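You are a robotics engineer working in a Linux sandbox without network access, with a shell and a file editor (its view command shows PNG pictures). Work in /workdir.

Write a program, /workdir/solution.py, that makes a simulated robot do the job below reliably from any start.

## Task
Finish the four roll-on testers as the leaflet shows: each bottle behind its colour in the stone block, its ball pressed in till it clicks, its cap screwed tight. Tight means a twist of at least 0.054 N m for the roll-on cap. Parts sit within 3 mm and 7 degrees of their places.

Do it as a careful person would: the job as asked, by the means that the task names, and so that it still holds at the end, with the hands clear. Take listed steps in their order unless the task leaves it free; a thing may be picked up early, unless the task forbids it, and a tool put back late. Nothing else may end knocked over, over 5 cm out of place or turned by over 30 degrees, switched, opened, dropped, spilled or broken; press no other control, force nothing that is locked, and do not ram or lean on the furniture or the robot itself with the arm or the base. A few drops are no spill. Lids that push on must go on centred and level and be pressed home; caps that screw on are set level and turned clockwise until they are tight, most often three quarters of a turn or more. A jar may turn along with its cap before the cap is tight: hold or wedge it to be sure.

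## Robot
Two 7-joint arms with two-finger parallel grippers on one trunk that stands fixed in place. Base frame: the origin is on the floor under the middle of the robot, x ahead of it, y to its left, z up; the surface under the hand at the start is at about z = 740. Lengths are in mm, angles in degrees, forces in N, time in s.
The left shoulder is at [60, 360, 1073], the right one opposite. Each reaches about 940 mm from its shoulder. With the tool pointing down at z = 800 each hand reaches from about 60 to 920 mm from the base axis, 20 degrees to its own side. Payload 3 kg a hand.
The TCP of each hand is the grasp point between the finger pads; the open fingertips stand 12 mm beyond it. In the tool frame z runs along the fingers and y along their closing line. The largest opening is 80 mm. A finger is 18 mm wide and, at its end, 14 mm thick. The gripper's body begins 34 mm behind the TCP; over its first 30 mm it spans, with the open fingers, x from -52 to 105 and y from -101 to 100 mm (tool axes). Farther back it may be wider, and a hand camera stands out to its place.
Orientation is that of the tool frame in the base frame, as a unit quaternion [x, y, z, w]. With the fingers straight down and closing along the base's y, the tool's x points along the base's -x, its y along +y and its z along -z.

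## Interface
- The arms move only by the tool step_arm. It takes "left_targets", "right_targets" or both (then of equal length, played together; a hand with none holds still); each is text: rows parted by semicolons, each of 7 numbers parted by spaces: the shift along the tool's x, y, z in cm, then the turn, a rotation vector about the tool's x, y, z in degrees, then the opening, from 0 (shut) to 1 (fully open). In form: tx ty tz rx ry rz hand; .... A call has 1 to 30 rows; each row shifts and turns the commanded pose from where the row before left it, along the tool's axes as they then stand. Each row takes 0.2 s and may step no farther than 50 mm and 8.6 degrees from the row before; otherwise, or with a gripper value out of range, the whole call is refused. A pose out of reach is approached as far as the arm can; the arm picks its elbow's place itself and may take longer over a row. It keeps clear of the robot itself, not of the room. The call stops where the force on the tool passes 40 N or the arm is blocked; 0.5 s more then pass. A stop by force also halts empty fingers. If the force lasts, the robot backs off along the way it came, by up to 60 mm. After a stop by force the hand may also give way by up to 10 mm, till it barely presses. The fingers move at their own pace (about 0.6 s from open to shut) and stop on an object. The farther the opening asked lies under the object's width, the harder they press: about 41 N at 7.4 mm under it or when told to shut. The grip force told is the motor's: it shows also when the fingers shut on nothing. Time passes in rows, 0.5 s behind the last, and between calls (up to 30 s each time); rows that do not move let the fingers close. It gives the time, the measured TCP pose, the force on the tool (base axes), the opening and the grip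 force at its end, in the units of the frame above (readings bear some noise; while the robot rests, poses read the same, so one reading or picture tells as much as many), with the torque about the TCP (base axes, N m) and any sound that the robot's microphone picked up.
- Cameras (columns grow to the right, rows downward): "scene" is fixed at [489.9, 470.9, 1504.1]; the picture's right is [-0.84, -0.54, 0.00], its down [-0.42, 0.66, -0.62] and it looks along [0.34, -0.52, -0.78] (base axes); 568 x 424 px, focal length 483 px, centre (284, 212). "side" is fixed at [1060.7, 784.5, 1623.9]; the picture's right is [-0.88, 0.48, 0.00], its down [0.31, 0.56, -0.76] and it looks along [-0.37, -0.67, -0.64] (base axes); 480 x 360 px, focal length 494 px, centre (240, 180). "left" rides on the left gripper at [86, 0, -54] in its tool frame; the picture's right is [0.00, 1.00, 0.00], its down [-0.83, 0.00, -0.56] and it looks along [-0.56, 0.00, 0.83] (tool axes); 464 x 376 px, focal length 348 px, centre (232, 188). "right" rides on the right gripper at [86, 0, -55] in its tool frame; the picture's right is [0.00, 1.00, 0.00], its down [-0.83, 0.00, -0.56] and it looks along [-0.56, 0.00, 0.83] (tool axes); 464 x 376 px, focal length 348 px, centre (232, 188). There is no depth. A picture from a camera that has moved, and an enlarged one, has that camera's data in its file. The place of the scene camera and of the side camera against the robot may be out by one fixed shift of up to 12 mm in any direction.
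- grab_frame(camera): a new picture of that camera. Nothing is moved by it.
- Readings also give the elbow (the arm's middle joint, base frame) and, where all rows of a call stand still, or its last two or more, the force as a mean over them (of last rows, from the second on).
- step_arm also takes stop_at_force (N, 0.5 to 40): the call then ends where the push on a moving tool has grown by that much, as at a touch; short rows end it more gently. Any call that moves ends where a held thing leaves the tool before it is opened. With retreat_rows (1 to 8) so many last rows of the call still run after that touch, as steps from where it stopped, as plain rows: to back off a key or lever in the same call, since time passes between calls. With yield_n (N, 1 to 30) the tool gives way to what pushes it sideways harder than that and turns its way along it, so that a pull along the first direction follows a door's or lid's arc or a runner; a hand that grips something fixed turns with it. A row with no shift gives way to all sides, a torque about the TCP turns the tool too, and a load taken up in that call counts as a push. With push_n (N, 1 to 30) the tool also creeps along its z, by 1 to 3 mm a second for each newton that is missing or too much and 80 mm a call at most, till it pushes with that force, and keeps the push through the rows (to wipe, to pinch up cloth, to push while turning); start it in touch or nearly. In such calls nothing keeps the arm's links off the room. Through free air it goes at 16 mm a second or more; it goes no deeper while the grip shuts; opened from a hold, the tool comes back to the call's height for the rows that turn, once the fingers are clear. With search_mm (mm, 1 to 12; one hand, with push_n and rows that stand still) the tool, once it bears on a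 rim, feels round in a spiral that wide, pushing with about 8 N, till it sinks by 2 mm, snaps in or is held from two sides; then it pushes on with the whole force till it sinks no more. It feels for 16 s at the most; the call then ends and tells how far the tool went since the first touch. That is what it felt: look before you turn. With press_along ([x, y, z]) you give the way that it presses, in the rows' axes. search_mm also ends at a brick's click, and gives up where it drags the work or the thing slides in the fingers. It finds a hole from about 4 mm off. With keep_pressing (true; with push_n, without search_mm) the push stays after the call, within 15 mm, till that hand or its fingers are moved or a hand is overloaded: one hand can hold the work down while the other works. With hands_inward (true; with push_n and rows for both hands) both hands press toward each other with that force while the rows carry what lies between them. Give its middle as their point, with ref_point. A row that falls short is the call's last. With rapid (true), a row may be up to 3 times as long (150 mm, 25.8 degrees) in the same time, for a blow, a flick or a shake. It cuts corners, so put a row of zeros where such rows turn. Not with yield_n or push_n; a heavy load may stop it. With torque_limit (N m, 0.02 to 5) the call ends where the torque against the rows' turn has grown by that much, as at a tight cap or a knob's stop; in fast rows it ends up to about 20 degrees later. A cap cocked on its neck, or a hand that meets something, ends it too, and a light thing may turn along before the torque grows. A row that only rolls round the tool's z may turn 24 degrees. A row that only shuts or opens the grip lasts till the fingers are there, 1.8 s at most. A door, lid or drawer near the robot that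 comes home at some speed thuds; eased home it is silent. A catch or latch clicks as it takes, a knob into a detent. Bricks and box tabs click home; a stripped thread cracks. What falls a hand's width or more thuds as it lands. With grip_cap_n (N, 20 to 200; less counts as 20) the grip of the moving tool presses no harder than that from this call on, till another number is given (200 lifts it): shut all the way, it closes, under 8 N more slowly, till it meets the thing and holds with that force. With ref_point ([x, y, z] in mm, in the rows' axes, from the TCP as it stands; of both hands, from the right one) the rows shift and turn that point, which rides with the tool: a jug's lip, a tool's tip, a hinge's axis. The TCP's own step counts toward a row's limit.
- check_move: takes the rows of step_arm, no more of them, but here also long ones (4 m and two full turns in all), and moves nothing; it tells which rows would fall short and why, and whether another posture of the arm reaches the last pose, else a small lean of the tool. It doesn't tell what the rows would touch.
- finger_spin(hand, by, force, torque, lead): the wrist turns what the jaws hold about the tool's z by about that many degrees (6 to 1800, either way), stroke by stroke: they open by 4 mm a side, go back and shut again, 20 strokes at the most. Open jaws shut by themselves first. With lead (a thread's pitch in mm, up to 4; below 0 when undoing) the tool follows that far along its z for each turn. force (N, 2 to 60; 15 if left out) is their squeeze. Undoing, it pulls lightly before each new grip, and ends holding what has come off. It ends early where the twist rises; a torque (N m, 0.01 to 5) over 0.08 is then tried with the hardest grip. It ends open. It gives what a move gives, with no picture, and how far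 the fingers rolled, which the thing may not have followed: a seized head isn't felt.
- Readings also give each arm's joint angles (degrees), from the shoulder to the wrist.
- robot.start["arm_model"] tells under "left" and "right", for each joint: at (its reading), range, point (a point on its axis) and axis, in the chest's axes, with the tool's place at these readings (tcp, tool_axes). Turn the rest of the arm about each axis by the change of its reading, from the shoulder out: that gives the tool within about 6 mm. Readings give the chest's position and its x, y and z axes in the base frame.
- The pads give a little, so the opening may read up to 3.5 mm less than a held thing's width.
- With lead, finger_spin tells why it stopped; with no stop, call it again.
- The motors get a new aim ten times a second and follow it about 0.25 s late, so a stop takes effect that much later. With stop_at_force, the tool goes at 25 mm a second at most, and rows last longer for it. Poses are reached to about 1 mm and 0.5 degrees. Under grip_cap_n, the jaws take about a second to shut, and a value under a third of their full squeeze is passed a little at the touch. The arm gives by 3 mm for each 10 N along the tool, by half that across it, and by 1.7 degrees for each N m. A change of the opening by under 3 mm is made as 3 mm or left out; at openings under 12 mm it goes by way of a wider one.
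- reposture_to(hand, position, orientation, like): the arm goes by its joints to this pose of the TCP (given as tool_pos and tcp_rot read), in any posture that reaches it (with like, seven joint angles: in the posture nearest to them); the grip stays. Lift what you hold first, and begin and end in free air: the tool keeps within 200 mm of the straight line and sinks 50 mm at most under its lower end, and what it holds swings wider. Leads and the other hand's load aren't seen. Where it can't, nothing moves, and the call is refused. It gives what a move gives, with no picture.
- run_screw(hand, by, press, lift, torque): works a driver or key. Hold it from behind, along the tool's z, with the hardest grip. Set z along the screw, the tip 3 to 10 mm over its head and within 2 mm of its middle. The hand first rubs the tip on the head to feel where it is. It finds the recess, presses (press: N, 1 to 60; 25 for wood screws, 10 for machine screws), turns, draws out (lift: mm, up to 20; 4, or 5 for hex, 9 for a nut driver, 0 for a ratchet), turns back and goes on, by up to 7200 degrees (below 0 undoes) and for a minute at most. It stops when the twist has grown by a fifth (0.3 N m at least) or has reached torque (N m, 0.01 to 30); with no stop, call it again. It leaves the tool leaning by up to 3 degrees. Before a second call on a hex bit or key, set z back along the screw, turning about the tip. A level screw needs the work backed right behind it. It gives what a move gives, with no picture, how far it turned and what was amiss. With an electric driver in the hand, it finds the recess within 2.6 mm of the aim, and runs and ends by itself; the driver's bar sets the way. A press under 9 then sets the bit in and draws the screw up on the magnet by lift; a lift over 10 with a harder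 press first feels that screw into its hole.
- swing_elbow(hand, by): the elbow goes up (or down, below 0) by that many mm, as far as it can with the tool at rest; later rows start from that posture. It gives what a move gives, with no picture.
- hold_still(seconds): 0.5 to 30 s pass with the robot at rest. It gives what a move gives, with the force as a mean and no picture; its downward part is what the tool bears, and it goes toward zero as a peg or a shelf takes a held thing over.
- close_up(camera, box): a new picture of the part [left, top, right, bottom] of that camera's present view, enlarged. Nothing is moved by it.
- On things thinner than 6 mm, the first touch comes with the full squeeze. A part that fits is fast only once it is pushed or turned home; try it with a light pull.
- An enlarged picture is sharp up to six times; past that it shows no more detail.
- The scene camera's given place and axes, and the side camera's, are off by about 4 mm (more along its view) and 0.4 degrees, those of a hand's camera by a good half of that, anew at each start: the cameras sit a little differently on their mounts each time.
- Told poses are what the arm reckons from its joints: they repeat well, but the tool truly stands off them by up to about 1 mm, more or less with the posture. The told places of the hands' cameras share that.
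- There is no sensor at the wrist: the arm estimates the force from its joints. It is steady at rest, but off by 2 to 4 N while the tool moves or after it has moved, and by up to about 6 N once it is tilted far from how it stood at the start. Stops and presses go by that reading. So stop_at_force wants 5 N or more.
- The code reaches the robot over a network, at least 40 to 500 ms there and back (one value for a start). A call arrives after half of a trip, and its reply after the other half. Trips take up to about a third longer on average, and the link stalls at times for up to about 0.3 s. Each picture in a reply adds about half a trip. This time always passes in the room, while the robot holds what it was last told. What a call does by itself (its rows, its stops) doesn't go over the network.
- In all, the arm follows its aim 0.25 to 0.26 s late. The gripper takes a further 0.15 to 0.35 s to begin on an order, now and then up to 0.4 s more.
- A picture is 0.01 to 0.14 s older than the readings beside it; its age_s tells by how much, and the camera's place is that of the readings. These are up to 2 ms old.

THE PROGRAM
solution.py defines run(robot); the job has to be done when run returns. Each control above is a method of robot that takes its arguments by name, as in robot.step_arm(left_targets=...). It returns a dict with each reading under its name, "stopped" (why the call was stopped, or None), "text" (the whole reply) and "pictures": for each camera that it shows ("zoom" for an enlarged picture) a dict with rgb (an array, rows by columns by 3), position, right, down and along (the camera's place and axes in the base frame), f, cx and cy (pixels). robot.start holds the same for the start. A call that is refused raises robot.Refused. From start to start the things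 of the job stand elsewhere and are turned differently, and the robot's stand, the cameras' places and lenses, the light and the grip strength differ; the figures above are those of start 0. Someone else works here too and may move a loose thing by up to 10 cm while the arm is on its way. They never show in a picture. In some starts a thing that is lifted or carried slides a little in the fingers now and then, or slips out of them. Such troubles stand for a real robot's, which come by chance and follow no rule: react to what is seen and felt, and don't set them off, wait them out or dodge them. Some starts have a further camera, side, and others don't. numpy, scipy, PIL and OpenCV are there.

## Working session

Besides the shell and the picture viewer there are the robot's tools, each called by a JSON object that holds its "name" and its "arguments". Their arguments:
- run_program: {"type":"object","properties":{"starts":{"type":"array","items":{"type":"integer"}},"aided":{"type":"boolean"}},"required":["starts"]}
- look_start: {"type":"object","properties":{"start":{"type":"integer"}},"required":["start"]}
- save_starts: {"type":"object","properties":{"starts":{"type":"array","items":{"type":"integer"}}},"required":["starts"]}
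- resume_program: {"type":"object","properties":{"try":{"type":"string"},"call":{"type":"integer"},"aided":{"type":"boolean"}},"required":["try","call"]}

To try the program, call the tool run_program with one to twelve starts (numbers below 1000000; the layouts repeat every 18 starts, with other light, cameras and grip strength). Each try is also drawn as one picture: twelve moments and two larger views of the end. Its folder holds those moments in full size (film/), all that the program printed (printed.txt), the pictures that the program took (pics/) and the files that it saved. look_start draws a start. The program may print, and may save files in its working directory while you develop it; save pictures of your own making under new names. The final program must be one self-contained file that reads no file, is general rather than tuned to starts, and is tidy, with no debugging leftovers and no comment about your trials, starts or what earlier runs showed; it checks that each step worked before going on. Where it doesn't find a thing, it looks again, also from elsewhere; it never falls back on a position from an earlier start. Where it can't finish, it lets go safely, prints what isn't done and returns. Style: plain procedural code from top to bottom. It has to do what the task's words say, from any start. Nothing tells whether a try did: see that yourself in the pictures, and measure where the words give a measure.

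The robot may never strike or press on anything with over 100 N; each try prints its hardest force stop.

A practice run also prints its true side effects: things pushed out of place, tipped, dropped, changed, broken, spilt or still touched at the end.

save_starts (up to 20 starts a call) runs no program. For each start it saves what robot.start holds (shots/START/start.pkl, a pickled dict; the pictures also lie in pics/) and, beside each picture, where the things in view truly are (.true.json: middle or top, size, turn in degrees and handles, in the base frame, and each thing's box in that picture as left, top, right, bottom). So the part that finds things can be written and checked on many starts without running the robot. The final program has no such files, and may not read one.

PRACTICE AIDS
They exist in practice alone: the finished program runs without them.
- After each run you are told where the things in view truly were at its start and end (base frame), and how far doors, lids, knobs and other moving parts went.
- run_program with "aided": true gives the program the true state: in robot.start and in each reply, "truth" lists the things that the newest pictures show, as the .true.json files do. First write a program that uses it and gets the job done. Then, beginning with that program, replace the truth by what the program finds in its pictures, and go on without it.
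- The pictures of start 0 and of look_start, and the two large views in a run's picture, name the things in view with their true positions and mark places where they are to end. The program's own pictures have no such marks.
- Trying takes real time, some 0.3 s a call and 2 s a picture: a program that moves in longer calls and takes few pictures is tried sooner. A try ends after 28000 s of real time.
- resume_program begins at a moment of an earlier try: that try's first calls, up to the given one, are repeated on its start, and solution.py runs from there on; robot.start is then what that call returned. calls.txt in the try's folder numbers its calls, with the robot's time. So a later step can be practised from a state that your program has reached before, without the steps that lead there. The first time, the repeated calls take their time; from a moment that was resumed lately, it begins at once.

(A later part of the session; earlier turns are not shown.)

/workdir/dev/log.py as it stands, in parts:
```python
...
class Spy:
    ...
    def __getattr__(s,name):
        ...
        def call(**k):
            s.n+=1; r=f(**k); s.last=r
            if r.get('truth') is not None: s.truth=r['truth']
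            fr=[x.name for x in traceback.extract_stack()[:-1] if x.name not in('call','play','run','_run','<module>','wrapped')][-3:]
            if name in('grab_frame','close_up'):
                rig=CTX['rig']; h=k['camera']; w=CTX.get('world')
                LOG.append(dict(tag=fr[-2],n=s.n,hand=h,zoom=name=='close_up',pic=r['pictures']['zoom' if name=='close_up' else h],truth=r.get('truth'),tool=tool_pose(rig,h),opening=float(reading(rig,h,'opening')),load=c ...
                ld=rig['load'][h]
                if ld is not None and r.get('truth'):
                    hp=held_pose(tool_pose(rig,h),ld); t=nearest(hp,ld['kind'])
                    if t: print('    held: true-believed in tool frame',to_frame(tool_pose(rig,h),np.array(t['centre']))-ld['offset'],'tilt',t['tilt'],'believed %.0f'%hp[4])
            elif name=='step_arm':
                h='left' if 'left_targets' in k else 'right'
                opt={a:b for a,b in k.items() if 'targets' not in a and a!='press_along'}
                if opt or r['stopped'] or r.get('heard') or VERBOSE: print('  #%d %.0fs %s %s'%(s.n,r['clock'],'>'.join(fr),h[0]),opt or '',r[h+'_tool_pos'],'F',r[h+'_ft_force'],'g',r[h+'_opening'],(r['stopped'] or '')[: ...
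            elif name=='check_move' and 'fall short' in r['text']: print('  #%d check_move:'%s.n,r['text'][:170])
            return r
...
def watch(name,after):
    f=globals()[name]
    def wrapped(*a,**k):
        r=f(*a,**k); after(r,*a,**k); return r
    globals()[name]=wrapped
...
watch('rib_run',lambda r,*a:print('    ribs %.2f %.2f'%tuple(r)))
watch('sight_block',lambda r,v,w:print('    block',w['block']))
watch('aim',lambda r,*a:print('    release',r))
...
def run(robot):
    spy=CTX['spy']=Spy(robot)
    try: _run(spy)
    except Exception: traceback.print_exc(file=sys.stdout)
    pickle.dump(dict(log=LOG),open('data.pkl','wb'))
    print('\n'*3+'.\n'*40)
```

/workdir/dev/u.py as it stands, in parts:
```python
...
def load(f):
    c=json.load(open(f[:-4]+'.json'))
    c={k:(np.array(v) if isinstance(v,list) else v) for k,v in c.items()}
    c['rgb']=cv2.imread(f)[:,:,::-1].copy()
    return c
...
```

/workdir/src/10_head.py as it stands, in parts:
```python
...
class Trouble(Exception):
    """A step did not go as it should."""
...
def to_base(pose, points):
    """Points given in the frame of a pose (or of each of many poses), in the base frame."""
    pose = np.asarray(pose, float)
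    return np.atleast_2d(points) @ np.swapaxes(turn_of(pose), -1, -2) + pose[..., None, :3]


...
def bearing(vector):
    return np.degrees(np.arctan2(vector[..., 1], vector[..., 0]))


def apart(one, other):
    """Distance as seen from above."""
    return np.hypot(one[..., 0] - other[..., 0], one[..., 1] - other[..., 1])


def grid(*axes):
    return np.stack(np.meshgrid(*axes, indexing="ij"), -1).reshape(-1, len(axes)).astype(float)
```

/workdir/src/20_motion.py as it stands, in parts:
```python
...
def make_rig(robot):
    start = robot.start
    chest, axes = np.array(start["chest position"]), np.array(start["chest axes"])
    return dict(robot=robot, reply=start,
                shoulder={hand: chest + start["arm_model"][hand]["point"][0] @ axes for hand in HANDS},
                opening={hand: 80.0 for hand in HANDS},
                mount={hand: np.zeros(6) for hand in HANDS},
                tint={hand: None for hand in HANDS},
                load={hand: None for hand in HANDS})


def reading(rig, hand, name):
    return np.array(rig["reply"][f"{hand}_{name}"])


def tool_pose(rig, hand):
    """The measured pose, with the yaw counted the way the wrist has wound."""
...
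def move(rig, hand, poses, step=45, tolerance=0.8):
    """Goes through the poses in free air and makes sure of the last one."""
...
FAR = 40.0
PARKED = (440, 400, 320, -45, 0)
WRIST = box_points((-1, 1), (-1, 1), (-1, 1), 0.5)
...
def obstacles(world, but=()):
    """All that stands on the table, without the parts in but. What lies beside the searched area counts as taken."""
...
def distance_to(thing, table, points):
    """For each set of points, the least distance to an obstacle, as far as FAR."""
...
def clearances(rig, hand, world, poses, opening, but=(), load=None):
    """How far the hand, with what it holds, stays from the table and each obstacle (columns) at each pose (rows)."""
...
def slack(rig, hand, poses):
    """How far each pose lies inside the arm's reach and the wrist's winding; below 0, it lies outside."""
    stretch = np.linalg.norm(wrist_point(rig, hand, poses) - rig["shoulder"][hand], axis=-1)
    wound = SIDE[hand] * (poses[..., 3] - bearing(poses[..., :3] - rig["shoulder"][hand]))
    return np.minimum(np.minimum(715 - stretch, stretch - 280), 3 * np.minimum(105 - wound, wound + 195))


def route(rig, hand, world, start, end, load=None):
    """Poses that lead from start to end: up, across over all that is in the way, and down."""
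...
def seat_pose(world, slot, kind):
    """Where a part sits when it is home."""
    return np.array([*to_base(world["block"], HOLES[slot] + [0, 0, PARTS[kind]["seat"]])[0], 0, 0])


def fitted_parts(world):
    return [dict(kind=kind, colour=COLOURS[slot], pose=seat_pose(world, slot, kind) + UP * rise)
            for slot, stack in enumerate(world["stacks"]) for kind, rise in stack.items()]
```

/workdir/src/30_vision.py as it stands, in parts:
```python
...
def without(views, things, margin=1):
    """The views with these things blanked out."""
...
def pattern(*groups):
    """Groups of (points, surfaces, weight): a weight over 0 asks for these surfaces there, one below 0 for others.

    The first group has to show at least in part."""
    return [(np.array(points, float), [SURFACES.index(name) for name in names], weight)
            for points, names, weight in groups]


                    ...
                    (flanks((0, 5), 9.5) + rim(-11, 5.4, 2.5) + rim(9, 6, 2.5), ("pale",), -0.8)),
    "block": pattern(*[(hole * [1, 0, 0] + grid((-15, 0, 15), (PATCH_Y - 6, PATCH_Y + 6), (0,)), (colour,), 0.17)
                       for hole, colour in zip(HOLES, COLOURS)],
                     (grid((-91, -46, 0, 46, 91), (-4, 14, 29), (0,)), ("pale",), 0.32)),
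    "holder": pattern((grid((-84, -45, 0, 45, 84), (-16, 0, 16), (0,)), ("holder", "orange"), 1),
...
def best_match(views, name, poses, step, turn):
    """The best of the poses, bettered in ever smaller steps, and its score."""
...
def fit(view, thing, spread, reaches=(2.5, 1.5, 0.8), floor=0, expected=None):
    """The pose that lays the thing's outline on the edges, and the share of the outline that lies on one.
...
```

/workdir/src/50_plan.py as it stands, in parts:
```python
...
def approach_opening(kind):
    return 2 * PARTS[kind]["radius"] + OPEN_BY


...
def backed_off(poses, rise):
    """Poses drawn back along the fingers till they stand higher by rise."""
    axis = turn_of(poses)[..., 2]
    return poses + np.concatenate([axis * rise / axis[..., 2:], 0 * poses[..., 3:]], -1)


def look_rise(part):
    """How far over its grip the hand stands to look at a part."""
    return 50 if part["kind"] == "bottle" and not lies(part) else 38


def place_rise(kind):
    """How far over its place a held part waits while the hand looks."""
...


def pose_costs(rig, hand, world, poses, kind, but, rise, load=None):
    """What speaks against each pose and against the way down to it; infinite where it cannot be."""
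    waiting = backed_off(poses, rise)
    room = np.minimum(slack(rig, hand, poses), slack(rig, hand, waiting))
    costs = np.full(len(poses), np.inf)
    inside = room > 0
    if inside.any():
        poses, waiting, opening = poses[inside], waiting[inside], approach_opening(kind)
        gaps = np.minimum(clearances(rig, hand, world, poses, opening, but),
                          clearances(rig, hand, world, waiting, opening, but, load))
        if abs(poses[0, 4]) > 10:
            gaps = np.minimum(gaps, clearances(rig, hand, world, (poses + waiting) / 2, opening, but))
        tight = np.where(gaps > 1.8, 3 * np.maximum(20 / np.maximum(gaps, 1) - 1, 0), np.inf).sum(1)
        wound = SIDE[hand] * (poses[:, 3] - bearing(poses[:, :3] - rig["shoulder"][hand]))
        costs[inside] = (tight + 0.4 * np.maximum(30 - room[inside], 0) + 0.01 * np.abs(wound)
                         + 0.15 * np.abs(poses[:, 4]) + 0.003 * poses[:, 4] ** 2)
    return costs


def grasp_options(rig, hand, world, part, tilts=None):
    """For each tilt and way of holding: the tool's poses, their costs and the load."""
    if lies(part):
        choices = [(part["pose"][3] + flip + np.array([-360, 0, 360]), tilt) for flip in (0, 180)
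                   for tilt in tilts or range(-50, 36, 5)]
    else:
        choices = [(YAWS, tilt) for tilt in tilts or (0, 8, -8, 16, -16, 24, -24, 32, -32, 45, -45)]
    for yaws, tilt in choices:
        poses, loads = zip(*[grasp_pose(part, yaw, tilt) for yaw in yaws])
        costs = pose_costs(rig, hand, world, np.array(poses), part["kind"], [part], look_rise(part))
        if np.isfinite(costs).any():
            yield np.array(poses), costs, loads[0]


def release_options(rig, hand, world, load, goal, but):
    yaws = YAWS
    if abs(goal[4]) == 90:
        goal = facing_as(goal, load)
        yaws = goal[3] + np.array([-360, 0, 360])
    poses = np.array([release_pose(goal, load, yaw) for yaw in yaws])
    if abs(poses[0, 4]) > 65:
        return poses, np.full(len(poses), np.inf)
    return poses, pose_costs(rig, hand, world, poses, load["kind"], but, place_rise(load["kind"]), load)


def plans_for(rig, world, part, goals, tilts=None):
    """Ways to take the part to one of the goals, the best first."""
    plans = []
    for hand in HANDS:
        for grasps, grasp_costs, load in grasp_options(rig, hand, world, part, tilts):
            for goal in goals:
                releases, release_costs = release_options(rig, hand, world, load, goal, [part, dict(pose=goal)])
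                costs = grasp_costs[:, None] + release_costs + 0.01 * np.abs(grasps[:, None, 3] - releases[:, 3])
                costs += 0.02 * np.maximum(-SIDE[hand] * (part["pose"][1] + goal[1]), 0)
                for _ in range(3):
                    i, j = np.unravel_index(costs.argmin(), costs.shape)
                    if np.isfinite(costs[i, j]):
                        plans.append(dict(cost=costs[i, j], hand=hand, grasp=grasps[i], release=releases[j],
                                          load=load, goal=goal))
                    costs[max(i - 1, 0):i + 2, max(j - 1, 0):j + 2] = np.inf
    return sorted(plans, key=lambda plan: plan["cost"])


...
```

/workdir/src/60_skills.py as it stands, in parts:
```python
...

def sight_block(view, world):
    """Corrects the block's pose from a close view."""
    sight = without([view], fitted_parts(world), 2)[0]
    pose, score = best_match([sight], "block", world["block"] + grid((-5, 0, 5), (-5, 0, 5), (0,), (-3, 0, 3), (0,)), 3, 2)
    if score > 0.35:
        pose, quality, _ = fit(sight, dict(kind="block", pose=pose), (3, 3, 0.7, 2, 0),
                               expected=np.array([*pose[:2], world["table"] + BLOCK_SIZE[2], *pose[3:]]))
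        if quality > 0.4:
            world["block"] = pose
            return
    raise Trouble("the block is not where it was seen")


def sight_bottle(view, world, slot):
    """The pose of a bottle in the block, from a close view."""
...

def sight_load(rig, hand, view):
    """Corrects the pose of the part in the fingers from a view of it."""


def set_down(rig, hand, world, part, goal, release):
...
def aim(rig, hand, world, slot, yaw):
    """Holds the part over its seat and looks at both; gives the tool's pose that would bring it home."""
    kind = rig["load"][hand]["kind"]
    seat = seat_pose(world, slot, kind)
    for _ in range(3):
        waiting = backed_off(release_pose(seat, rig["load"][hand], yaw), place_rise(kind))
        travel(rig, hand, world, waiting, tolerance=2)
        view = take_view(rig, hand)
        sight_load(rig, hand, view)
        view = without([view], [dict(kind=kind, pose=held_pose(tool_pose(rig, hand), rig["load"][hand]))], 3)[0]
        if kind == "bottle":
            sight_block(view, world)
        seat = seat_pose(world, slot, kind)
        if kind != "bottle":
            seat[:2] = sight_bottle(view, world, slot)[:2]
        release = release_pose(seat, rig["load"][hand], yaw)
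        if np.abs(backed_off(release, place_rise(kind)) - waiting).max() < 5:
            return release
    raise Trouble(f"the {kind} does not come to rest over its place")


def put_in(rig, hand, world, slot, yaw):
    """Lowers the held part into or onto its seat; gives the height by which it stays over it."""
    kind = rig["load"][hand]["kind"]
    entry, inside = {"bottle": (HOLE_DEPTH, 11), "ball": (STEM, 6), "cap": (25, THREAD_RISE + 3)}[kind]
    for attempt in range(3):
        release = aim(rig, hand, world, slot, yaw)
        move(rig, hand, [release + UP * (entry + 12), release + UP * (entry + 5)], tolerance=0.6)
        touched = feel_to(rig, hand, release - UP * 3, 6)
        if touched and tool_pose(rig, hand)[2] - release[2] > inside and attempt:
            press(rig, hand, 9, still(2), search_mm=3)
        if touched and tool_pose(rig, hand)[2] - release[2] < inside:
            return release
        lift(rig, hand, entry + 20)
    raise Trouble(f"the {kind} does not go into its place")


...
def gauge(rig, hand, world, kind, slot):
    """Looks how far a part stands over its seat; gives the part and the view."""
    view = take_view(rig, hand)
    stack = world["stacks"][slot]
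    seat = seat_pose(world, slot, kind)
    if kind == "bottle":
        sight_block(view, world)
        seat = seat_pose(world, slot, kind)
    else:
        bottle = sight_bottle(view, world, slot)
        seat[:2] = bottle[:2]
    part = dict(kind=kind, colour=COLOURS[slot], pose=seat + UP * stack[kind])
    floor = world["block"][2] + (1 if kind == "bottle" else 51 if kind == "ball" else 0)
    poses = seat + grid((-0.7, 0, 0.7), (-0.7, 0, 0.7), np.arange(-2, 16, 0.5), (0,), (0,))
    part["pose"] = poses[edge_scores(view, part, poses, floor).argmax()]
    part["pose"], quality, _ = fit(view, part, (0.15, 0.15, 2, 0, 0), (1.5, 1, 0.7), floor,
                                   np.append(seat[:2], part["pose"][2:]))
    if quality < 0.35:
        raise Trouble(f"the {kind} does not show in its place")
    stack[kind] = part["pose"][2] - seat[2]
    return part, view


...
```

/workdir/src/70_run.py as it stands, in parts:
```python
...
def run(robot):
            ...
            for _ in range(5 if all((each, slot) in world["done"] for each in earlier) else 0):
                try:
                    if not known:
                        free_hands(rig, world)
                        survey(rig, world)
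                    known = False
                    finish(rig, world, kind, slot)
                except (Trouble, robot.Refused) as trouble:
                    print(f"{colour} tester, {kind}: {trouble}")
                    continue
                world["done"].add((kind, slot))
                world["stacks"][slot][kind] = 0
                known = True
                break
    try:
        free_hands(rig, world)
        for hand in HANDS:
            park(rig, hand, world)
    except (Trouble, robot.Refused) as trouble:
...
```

View /workdir/view/a.png

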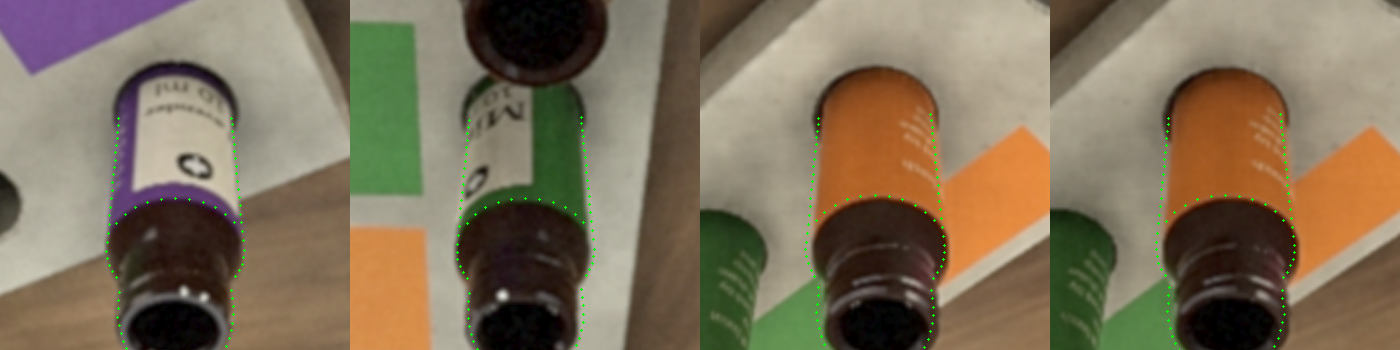

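```bash
cd /workdir; python3 - <<'E'
import re
def sub(f,a,b,n=1):
    s=open('src/'+f).read(); assert s.count(a)>=1,(f,a); open('src/'+f,'w').write(s.replace(a,b,n))
open('dev/ed.py','w').write('''def sub(f,a,b,n=1):
    s=open('/workdir/src/'+f).read(); assert s.count(a)>=1,(f,a); open('/workdir/src/'+f,'w').write(s.replace(a,b,n))
def redef(f,name,new):
    import re
    s=open('/workdir/src/'+f).read(); m=re.search(r'^def %s\\(.*?(?=^\\S|\\Z)'%name,s,re.S|re.M); assert m,name
    tail='\\n\\n\\n' if m.end()<len(s) else '\\n'
    open('/workdir/src/'+f,'w').write(s[:m.start()]+(new.strip('\\n')+tail if new.strip() else '')+s[m.end():])
''')
E
cd dev; python3 - <<'E'
from ed import *
sub('20_motion.py','PARKED = (440, 400, 320, -45, 0)','PARKED = (420, 350, 320, -45, 0)\nCAMERA = np.array([86, 0, -54])')
sub('20_motion.py','''                load={hand: None for hand in HANDS})''','''                load={hand: None for hand in HANDS},
                shunned=[])''')
redef('20_motion.py','travel','''
def straighten(rig, hand):
    """Brings the elbow back over the arm where it has wandered sideways, toward a wall perhaps."""
    like = reading(rig, hand, "joint angles")
    like[[0, 2]] += 1.5 * like[2] * np.array([1, -1])
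    try:
        rig["reply"] = rig["robot"].reposture_to(hand=hand, position=rig["reply"][f"{hand}_tool_pos"],
                                                 orientation=rig["reply"][f"{hand}_tcp_rot"], like=like.tolist())
    except rig["robot"].Refused:
        rig["reply"] = rig["robot"].swing_elbow(hand=hand, by=100)


def travel(rig, hand, world, pose, tolerance=0.8):
    if rig["load"][hand] is None and not -12 < reading(rig, hand, "joint angles")[2] < 35:
        here = tool_pose(rig, hand)
        move(rig, hand, [here + UP * max(world["table"] + 200 - here[2], 0)], tolerance=5)
        straighten(rig, hand)
    move(rig, hand, route(rig, hand, world, tool_pose(rig, hand), pose, rig["load"][hand]), tolerance=tolerance)
''')
sub('30_vision.py','''    "block": pattern(*[(hole * [1, 0, 0] + grid((-15, 0, 15), (PATCH_Y - 6, PATCH_Y + 6), (0,)), (colour,), 0.17)
                       for hole, colour in zip(HOLES, COLOURS)],
                     (grid((-91, -46, 0, 46, 91), (-4, 14, 29), (0,)), ("pale",), 0.32)),''','''    "block": pattern((grid((-91, -46, 0, 46, 91), (-4, 14, 29), (0,)), ("pale",), 0.32),
                     *[(hole * [1, 0, 0] + grid((-15, 0, 15), (PATCH_Y - 6, PATCH_Y + 6), (0,)), (colour,), 0.17)
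                       for hole, colour in zip(HOLES, COLOURS)]),''')
redef('50_plan.py','pose_costs','''
def sight_costs(world, waiting, target, but):
    """What it costs that other things stand between the hand's camera and the target."""
    cameras = to_base(waiting, CAMERA @ FINGERS_DOWN)
    lines = target + (cameras - target) * np.linspace(0.2, 0.7, 8)[:, None]
    return sum(0.8 * np.maximum(12 - distance_to(thing, world["table"], lines), 0) for thing in obstacles(world, but))


def pose_costs(rig, hand, world, poses, part, but, rise, load=None):
    """What speaks against each pose round a part and against the way down to it; infinite where it cannot be."""
    waiting = backed_off(poses, rise)
    room = np.minimum(slack(rig, hand, poses), slack(rig, hand, waiting))
    costs = np.full(len(poses), np.inf)
    inside = room > 0
    if inside.any():
        poses, waiting, opening = poses[inside], waiting[inside], approach_opening(part["kind"])
        gaps = np.minimum(clearances(rig, hand, world, poses, opening, but),
                          clearances(rig, hand, world, waiting, opening, but, load))
        if abs(poses[0, 4]) > 10:
            gaps = np.minimum(gaps, clearances(rig, hand, world, (poses + waiting) / 2, opening, but))
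        tight = np.where(gaps > 1.8, 3 * np.maximum(20 / np.maximum(gaps, 1) - 1, 0), np.inf).sum(1)
        wound = SIDE[hand] * (poses[:, 3] - bearing(poses[:, :3] - rig["shoulder"][hand]))
        foot = np.append(part["pose"][:2], min(part["pose"][2], world["table"] + 35))
        failed = sum(15 * (apart(poses, pose) < 40) * (np.abs(poses[:, 3] - pose[3]) < 25) for pose in rig["shunned"])
        costs[inside] = (tight + sight_costs(world, waiting, foot, but) + failed + 0.4 * np.maximum(30 - room[inside], 0)
                         + 0.01 * np.abs(wound) + 0.15 * np.abs(poses[:, 4]) + 0.003 * poses[:, 4] ** 2)
    return costs
''')
sub('50_plan.py','''np.array(poses), part["kind"], [part], look_rise(part))''','''np.array(poses), part, [part], look_rise(part))''')
sub('50_plan.py','''    return poses, pose_costs(rig, hand, world, poses, load["kind"], but, place_rise(load["kind"]), load)''','''    placed = dict(kind=load["kind"], pose=goal)
    return poses, pose_costs(rig, hand, world, poses, placed, but + [placed], place_rise(load["kind"]), load)''')
sub('50_plan.py','''load, goal, [part, dict(pose=goal)])''','''load, goal, [part])''')
redef('60_skills.py','sight_load','''
def sight_load(rig, hand, view):
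    """Corrects the pose of the part in the fingers from a view of it."""
''')
sub('60_skills.py','''        if kind == "bottle":
            sight_block(view, world)
        seat = seat_pose(world, slot, kind)
        if kind != "bottle":''','''        if not sight_block(view, world) and kind == "bottle":
            raise Trouble("the block is not where it was seen")
        seat = seat_pose(world, slot, kind)
        if kind != "bottle":''')
redef('60_skills.py','sight_block','''
def sight_block(view, world):
    """Corrects the block's pose from a close view; tells whether it showed there."""
    sight = without([view], fitted_parts(world), 2)[0]
    poses = world["block"] + grid((-5, 0, 5), (-5, 0, 5), (0,), (-3, 0, 3), (0,))
    pose, score = best_match([sight], "block", poses, 3, 2)
    if score < 0.35:
        return False
    pose, quality, _ = fit(sight, dict(kind="block", pose=pose), (3, 3, 0.7, 2, 0),
                           expected=np.array([*pose[:2], world["table"] + BLOCK_SIZE[2], *pose[3:]]))
    if quality > 0.4:
        world["block"] = pose
    return quality > 0.4
''')
sub('60_skills.py','''> inside and attempt:''','''> inside:''')
sub('60_skills.py','''    seat = seat_pose(world, slot, kind)
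    if kind == "bottle":
        sight_block(view, world)
        seat = seat_pose(world, slot, kind)
    else:
        bottle = sight_bottle(view, world, slot)
        seat[:2] = bottle[:2]''','''    if not sight_block(view, world) and kind == "bottle":
        raise Trouble("the block is not where it was seen")
    seat = seat_pose(world, slot, kind)
    if kind != "bottle":
        seat[:2] = sight_bottle(view, world, slot)[:2]''')
sub('60_skills.py','''    part["pose"], quality, _ = fit(view, part, (0.15, 0.15, 2, 0, 0), (1.5, 1, 0.7), floor,
                                   np.append(seat[:2], part["pose"][2:]))''','''    play = 0.7 if kind == "bottle" else 0.3
    part["pose"], quality, _ = fit(view, part, (play, play, 2, 0, 0), (2, 1.5, 1, 0.7), floor,
                                   np.append(seat[:2], part["pose"][2:]))''')
sub('60_skills.py','play = 0.7','leeway = 0.7'); sub('60_skills.py','(play, play, 2','(leeway, leeway, 2')
sub('70_run.py','''                    print(f"{colour} tester, {kind}: {trouble}")
''','''                    print(f"{colour} tester, {kind}: {trouble}")
                    rig["shunned"] += [tool_pose(rig, hand) for hand in HANDS]
''')
s=open('log.py').read()
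s=s.replace("watch('sight_block',lambda r,v,w:print('    block',w['block']))","watch('sight_block',lambda r,v,w:print('    block',r,w['block']))\nwatch('straighten',lambda r,rig,h:print('    straightened',h,reading(rig,h,'joint angles')))")
s=s.replace("            if r.get('truth') is not None: s.truth=r['truth']\n","            if r.get('truth') is not None: s.truth=r['truth']\n            if 'right_elbow' in r and r['right_elbow'][1]<CTX.get('elb',0): CTX['elb']=r['right_elbow'][1]\n")
s=s.replace("    pickle.dump(","    print('elbow min y',CTX.get('elb'))\n    pickle.dump(")
open('log.py','w').write(s)
E
cd ..; python3 dev/build.py dev/tw.py dev/log.py; python3 -c "import solution"
```

```text
(no output)
```

{"name": "run_program", "arguments": {"starts": [9,14], "aided": true}}

```text
start 9: the program ran to its end; ended at 1154 s after 705 calls; force stops 0; side effects: none; picture: runs/017_start9/film.png
truly, at the start (base frame, mm): stone tester block middle [652.0, 71.0, 754.0], turned -77.0 degrees; lavender roll-on bottle middle [640.0, 234.0, 775.0], turned -124.0 degrees; mint roll-on bottle middle [725.0, 216.0, 775.0], turned -133.0 degrees; calendula roll-on bottle middle [520.0, 117.0, 775.0], turned -80.0 degrees; rose roll-on bottle middle [754.0, 298.0, 775.0], turned 130.0 degrees; roller ball middle [709.0, -97.0, 765.0], turned -103.0 degrees; roll-on cap middle [512.0, -50.0, 754.0], turned -126.0 degrees; roller ball middle [699.0, -140.0, 765.0], turned -103.0 degrees; roll-on cap middle [565.0, -59.0, 754.0], turned -71.0 degrees; roller ball middle [689.0, -184.0, 765.0], turned -103.0 degrees; roll-on cap middle [471.0, -126.0, 754.0], turned -93.0 degrees; roller ball middle [678.0, -228.0, 765.0], turned -103.0 degrees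; roll-on cap middle [486.0, -206.0, 754.0], turned -110.0 degrees; roller ball holder middle [694.0, -162.0, 751.0], turned -103.0 degrees; roll-on tester leaflet middle [875.0, -75.0, 873.0], turned -95.0 degrees
truly, at the end (base frame, mm): stone tester block middle [653.0, 72.0, 754.0], turned -77.0 degrees; lavender roll-on bottle middle [647.0, 141.0, 785.0], turned -17.0 degrees; mint roll-on bottle middle [658.0, 97.0, 785.0], turned 73.0 degrees; calendula roll-on bottle middle [668.0, 52.0, 785.0], turned 53.0 degrees; rose roll-on bottle middle [678.0, 6.0, 785.0], turned -26.0 degrees; roller ball middle [647.0, 141.0, 823.0], turned -27.0 degrees; roll-on cap middle [658.0, 96.0, 824.0], turned 100.0 degrees; roller ball middle [678.0, 6.0, 823.0], turned -101.0 degrees; roll-on cap middle [647.0, 141.0, 824.0], turned -25.0 degrees; roller ball middle [658.0, 96.0, 823.0], turned 29.0 degrees; roll-on cap middle [668.0, 52.0, 824.0], turned 82.0 degrees; roller ball middle [668.0, 52.0, 823.0], turned 78.0 degrees; roll-on cap middle [678.0, 6.0, 824.0], turned 168.0 degrees; sage spray bottle middle [530.0, 561.0, 786.0], turned -90.0 degrees
842.3] F [0.5, 1.9, 0.2] g 34.8  
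  #643 1032s finish>screw_tight>press r {'push_n': 28} [679.8, 7.4, 840.5] F [-5.7, -0.7, 27.0] g 19.8  
  #647 1040s screw_tight>close_on>feel_to r {'stop_at_force': 8} [678.8, 5.7, 841.5] F [0.0, 1.6, 0.5] g 34.8  
  #649 1045s finish>screw_tight>press r {'push_n': 28} [680.6, 7.8, 839.7] F [-5.3, -0.4, 26.6] g 20.0  
  #653 1052s screw_tight>close_on>feel_to r {'stop_at_force': 8} [678.0, 4.8, 840.9] F [-1.3, 2.3, -0.3] g 35.0  
  #655 1056s finish>screw_tight>press r {'push_n': 28} [680.2, 7.4, 839.3] F [-6.3, -0.7, 25.9] g 20.0  
  #659 1064s screw_tight>close_on>feel_to r {'stop_at_force': 8} [679.1, 4.8, 840.3] F [-0.2, 0.3, 0.4] g 35.0  
  #661 1068s finish>screw_tight>press r {'push_n': 28} [680.2, 7.3, 838.9] F [-6.0, 0.0, 26.6] g 20.0  
  #665 1076s screw_tight>close_on>feel_to r {'stop_at_force': 8} [679.3, 4.7, 838.9] F [0.2, 0.9, 0.3] g 34.8  
  #667 1080s finish>screw_tight>press r {'push_n': 28} [680.5, 7.5, 837.5] F [-4.8, 0.0, 26.4] g 20.2  
  #671 1088s screw_tight>close_on>feel_to r {'stop_at_force': 8} [678.4, 4.5, 839.0] F [-0.4, 1.0, -0.2] g 35.2  
  #673 1092s finish>screw_tight>press r {'push_n': 28} [680.9, 7.5, 837.2] F [-3.3, -0.8, 25.4] g 19.8  
  #678 1101s screw_tight>close_on>feel_to r {'stop_at_force': 8} [678.7, 5.1, 837.9] F [-1.4, 1.2, -0.2] g 34.8  
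  #680 1106s finish>screw_tight>press r {'push_n': 28} [680.0, 7.1, 836.5] F [-6.5, -2.2, 29.4] g 20.0  
  #684 1113s screw_tight>close_on>feel_to r {'stop_at_force': 8} [679.0, 4.7, 837.3] F [-0.5, 1.0, 0.2] g 35.0  
  #686 1118s finish>screw_tight>press r {'push_n': 28} [680.4, 7.3, 835.5] F [-4.6, 0.6, 23.5] g 20.2  
  #690 1125s screw_tight>close_on>feel_to r {'stop_at_force': 8} [679.0, 4.5, 837.4] F [-1.0, 1.4, -0.4] g 35.2  
  #692 1129s finish>screw_tight>press r {'push_n': 28} [680.0, 7.5, 835.6] F [-5.1, -0.1, 25.5] g 19.8  
  #696 1137s screw_tight>close_on>feel_to r {'stop_at_force': 8} [677.9, 4.6, 835.8] F [-0.3, 1.6, -0.2] g 34.8  
  #698 1141s finish>screw_tight>press r {'push_n': 28} [680.7, 6.7, 835.0] F [-5.2, -1.2, 26.1] g 19.8  
    block False [653.   71.4 768.3 -77.5  -0. ]
    locate pink in block [677.5   6.1 785.3   0.    0. ] moved [-0.2 -0.1  0.   0. ] q 0.81 err [-0.5  0.1  0.3] tilt 0
    gauge cap 3 rise -0.36 err [-0.5  0.  -0. ] tilt 0
    label [9 9 9 9 0 0 0 0 0 0 0 0 0 0 0]
All four testers are finished.
elbow min y -446.1



.
.
.
.
.
.
.
.
.
.
.
.
.
.
.
.
.
.
.
.
.
.
.
.
.
.
.
.
.
.
.
.
.
.
.
.
.
.
.
.

start 14: the program ran to its end; ended at 1134 s after 802 calls; force stops 0; side effects: none; picture: runs/017_start14/film.png
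truly, at the start (base frame, mm): stone tester block middle [739.0, 43.0, 754.0], turned 168.0 degrees; lavender roll-on bottle middle [539.0, 129.0, 775.0], turned 157.0 degrees; mint roll-on bottle middle [733.0, 148.0, 775.0], turned -115.0 degrees; calendula roll-on bottle middle [737.0, 190.0, 775.0], turned -68.0 degrees; rose roll-on bottle middle [709.0, 246.0, 775.0], turned -77.0 degrees; roller ball middle [810.0, -201.0, 765.0], turned -101.0 degrees; roll-on cap middle [722.0, -73.0, 750.0], turned -36.0 degrees; roller ball middle [802.0, -246.0, 765.0], turned -101.0 degrees; roll-on cap middle [795.0, -128.0, 754.0], turned -68.0 degrees; roller ball middle [793.0, -290.0, 765.0], turned -101.0 degrees; roll-on cap middle [597.0, -61.0, 754.0], turned -78.0 degrees; roller ball middle [784.0, -334.0, 765.0], turned -101.0 degrees; roll-on cap middle [602.0, -115.0, 754.0], turned -113.0 degrees; roller ball holder middle [797.0, -268.0, 751.0], turned -101.0 degrees; nettle dropper bottle middle [696.0, 511.0, 791.0], turned -112.0 degrees; ginger pill bottle middle [762.0, 511.0, 775.0], turned -79.0 degrees
truly, at the end (base frame, mm): stone tester block middle [739.0, 43.0, 754.0], turned 168.0 degrees; lavender roll-on bottle middle [805.0, 20.0, 785.0], turned 141.0 degrees; mint roll-on bottle middle [759.0, 29.0, 785.0], turned 127.0 degrees; calendula roll-on bottle middle [715.0, 38.0, 785.0], turned -42.0 degrees; rose roll-on bottle middle [669.0, 47.0, 785.0], turned 125.0 degrees; roller ball middle [805.0, 20.0, 823.0], turned -132.0 degrees; roll-on cap middle [669.0, 47.0, 824.0], turned 30.0 degrees; roller ball middle [759.0, 29.0, 823.0], turned -159.0 degrees; roll-on cap middle [805.0, 20.0, 826.0], turned -173.0 degrees; roller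 ball middle [715.0, 38.0, 823.0], turned -135.0 degrees; roll-on cap middle [759.0, 29.0, 825.0], turned 55.0 degrees; roller ball middle [669.0, 47.0, 823.0], turned 99.0 degrees; roll-on cap middle [715.0, 38.0, 829.0], turned 105.0 degrees
 F [-3.0, -4.8, 28.6] g 20.3  
  #748 1033s screw_tight>close_on>feel_to r {'stop_at_force': 8} [670.2, 46.3, 838.2] F [0.1, -0.8, 0.1] g 35.3  
  #750 1037s finish>screw_tight>press r {'push_n': 28} [672.1, 48.0, 835.9] F [-4.7, -6.0, 27.8] g 20.3  
  #754 1044s screw_tight>close_on>feel_to r {'stop_at_force': 8} [669.8, 46.6, 836.4] F [0.5, -0.3, 1.9] g 35.3  
  #756 1049s finish>screw_tight>press r {'push_n': 28} [671.9, 47.5, 835.1] F [-5.0, -7.4, 28.2] g 19.9  
  #760 1056s screw_tight>close_on>feel_to r {'stop_at_force': 8} [670.6, 46.5, 836.3] F [-0.2, -1.5, 1.4] g 34.6  
  #762 1060s finish>screw_tight>press r {'push_n': 28} [672.2, 47.9, 834.6] F [-5.2, -6.9, 29.3] g 19.9  
  #766 1068s screw_tight>close_on>feel_to r {'stop_at_force': 8} [669.5, 46.3, 835.8] F [-1.4, -1.8, 1.2] g 35.0  
  #768 1072s finish>screw_tight>press r {'push_n': 28} [671.8, 48.2, 834.4] F [-5.6, -6.7, 28.6] g 20.3  
  #772 1079s screw_tight>close_on>feel_to r {'stop_at_force': 8} [670.2, 46.5, 834.7] F [0.7, -1.1, 0.5] g 35.3  
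  #774 1084s finish>screw_tight>press r {'push_n': 28} [671.3, 48.2, 833.2] F [-4.8, -6.3, 26.9] g 19.9  
  #778 1091s screw_tight>close_on>feel_to r {'stop_at_force': 8} [670.2, 46.4, 834.9] F [-0.4, -1.8, 1.8] g 35.0  
  #780 1095s finish>screw_tight>press r {'push_n': 28} [672.0, 47.2, 833.0] F [-4.0, -6.8, 26.9] g 19.9  
    block True [738.4  42.1 767.8 168.4  -0. ]
    locate pink in block [668.3  47.1 784.8  -0.    0. ] moved [-0.5  0.9  0.  -0. ] q 0.83 err [-0.7  0.1 -0.2] tilt 0
    gauge cap 3 rise -0.83 err [-0.7  0.1 -1. ] tilt 0
    label [1 0 0 0 0 0 0 0 0 0 0 0 0 0 0]
    label [1 0 0 0 0 0 0 0 0 0 0 0 0 0 0]
  #787 1106s screw_tight>close_on>feel_to r {'stop_at_force': 8} [668.4, 47.6, 833.3] F [-0.4, -0.1, 1.4] g 34.6  
  #789 1110s finish>screw_tight>press r {'push_n': 28} [671.8, 47.9, 831.4] F [-0.6, -6.1, 26.1] g 20.3  
  #793 1117s screw_tight>close_on>feel_to r {'stop_at_force': 8} [668.6, 46.9, 834.2] F [1.1, -1.3, 0.8] g 35.3  
  #795 1121s finish>screw_tight>press r {'push_n': 28} [672.4, 47.2, 833.7] F [-2.4, -8.1, 29.3] g 19.9  
    block True [740.1  42.6 767.7 168.3  -0. ]
    locate pink in block [670.2  47.6 784.6   0.   -0. ] moved [-0.3  0.8 -0.   0. ] q 0.79 err [ 1.2  0.6 -0.4] tilt 0
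    gauge cap 3 rise -1.13 err [ 1.1  0.6 -1.5] tilt 0
    label [1 0 0 1 4 5 6 6 8 9 9 9 9 9 8]
Not done: purple cap, green cap
elbow min y -426.9



.
.
.
.
.
.
.
.
.
.
.
.
.
.
.
.
.
.
.
.
.
.
.
.
.
.
.
.
.
.
.
.
.
.
.
.
.
.
.
.
```

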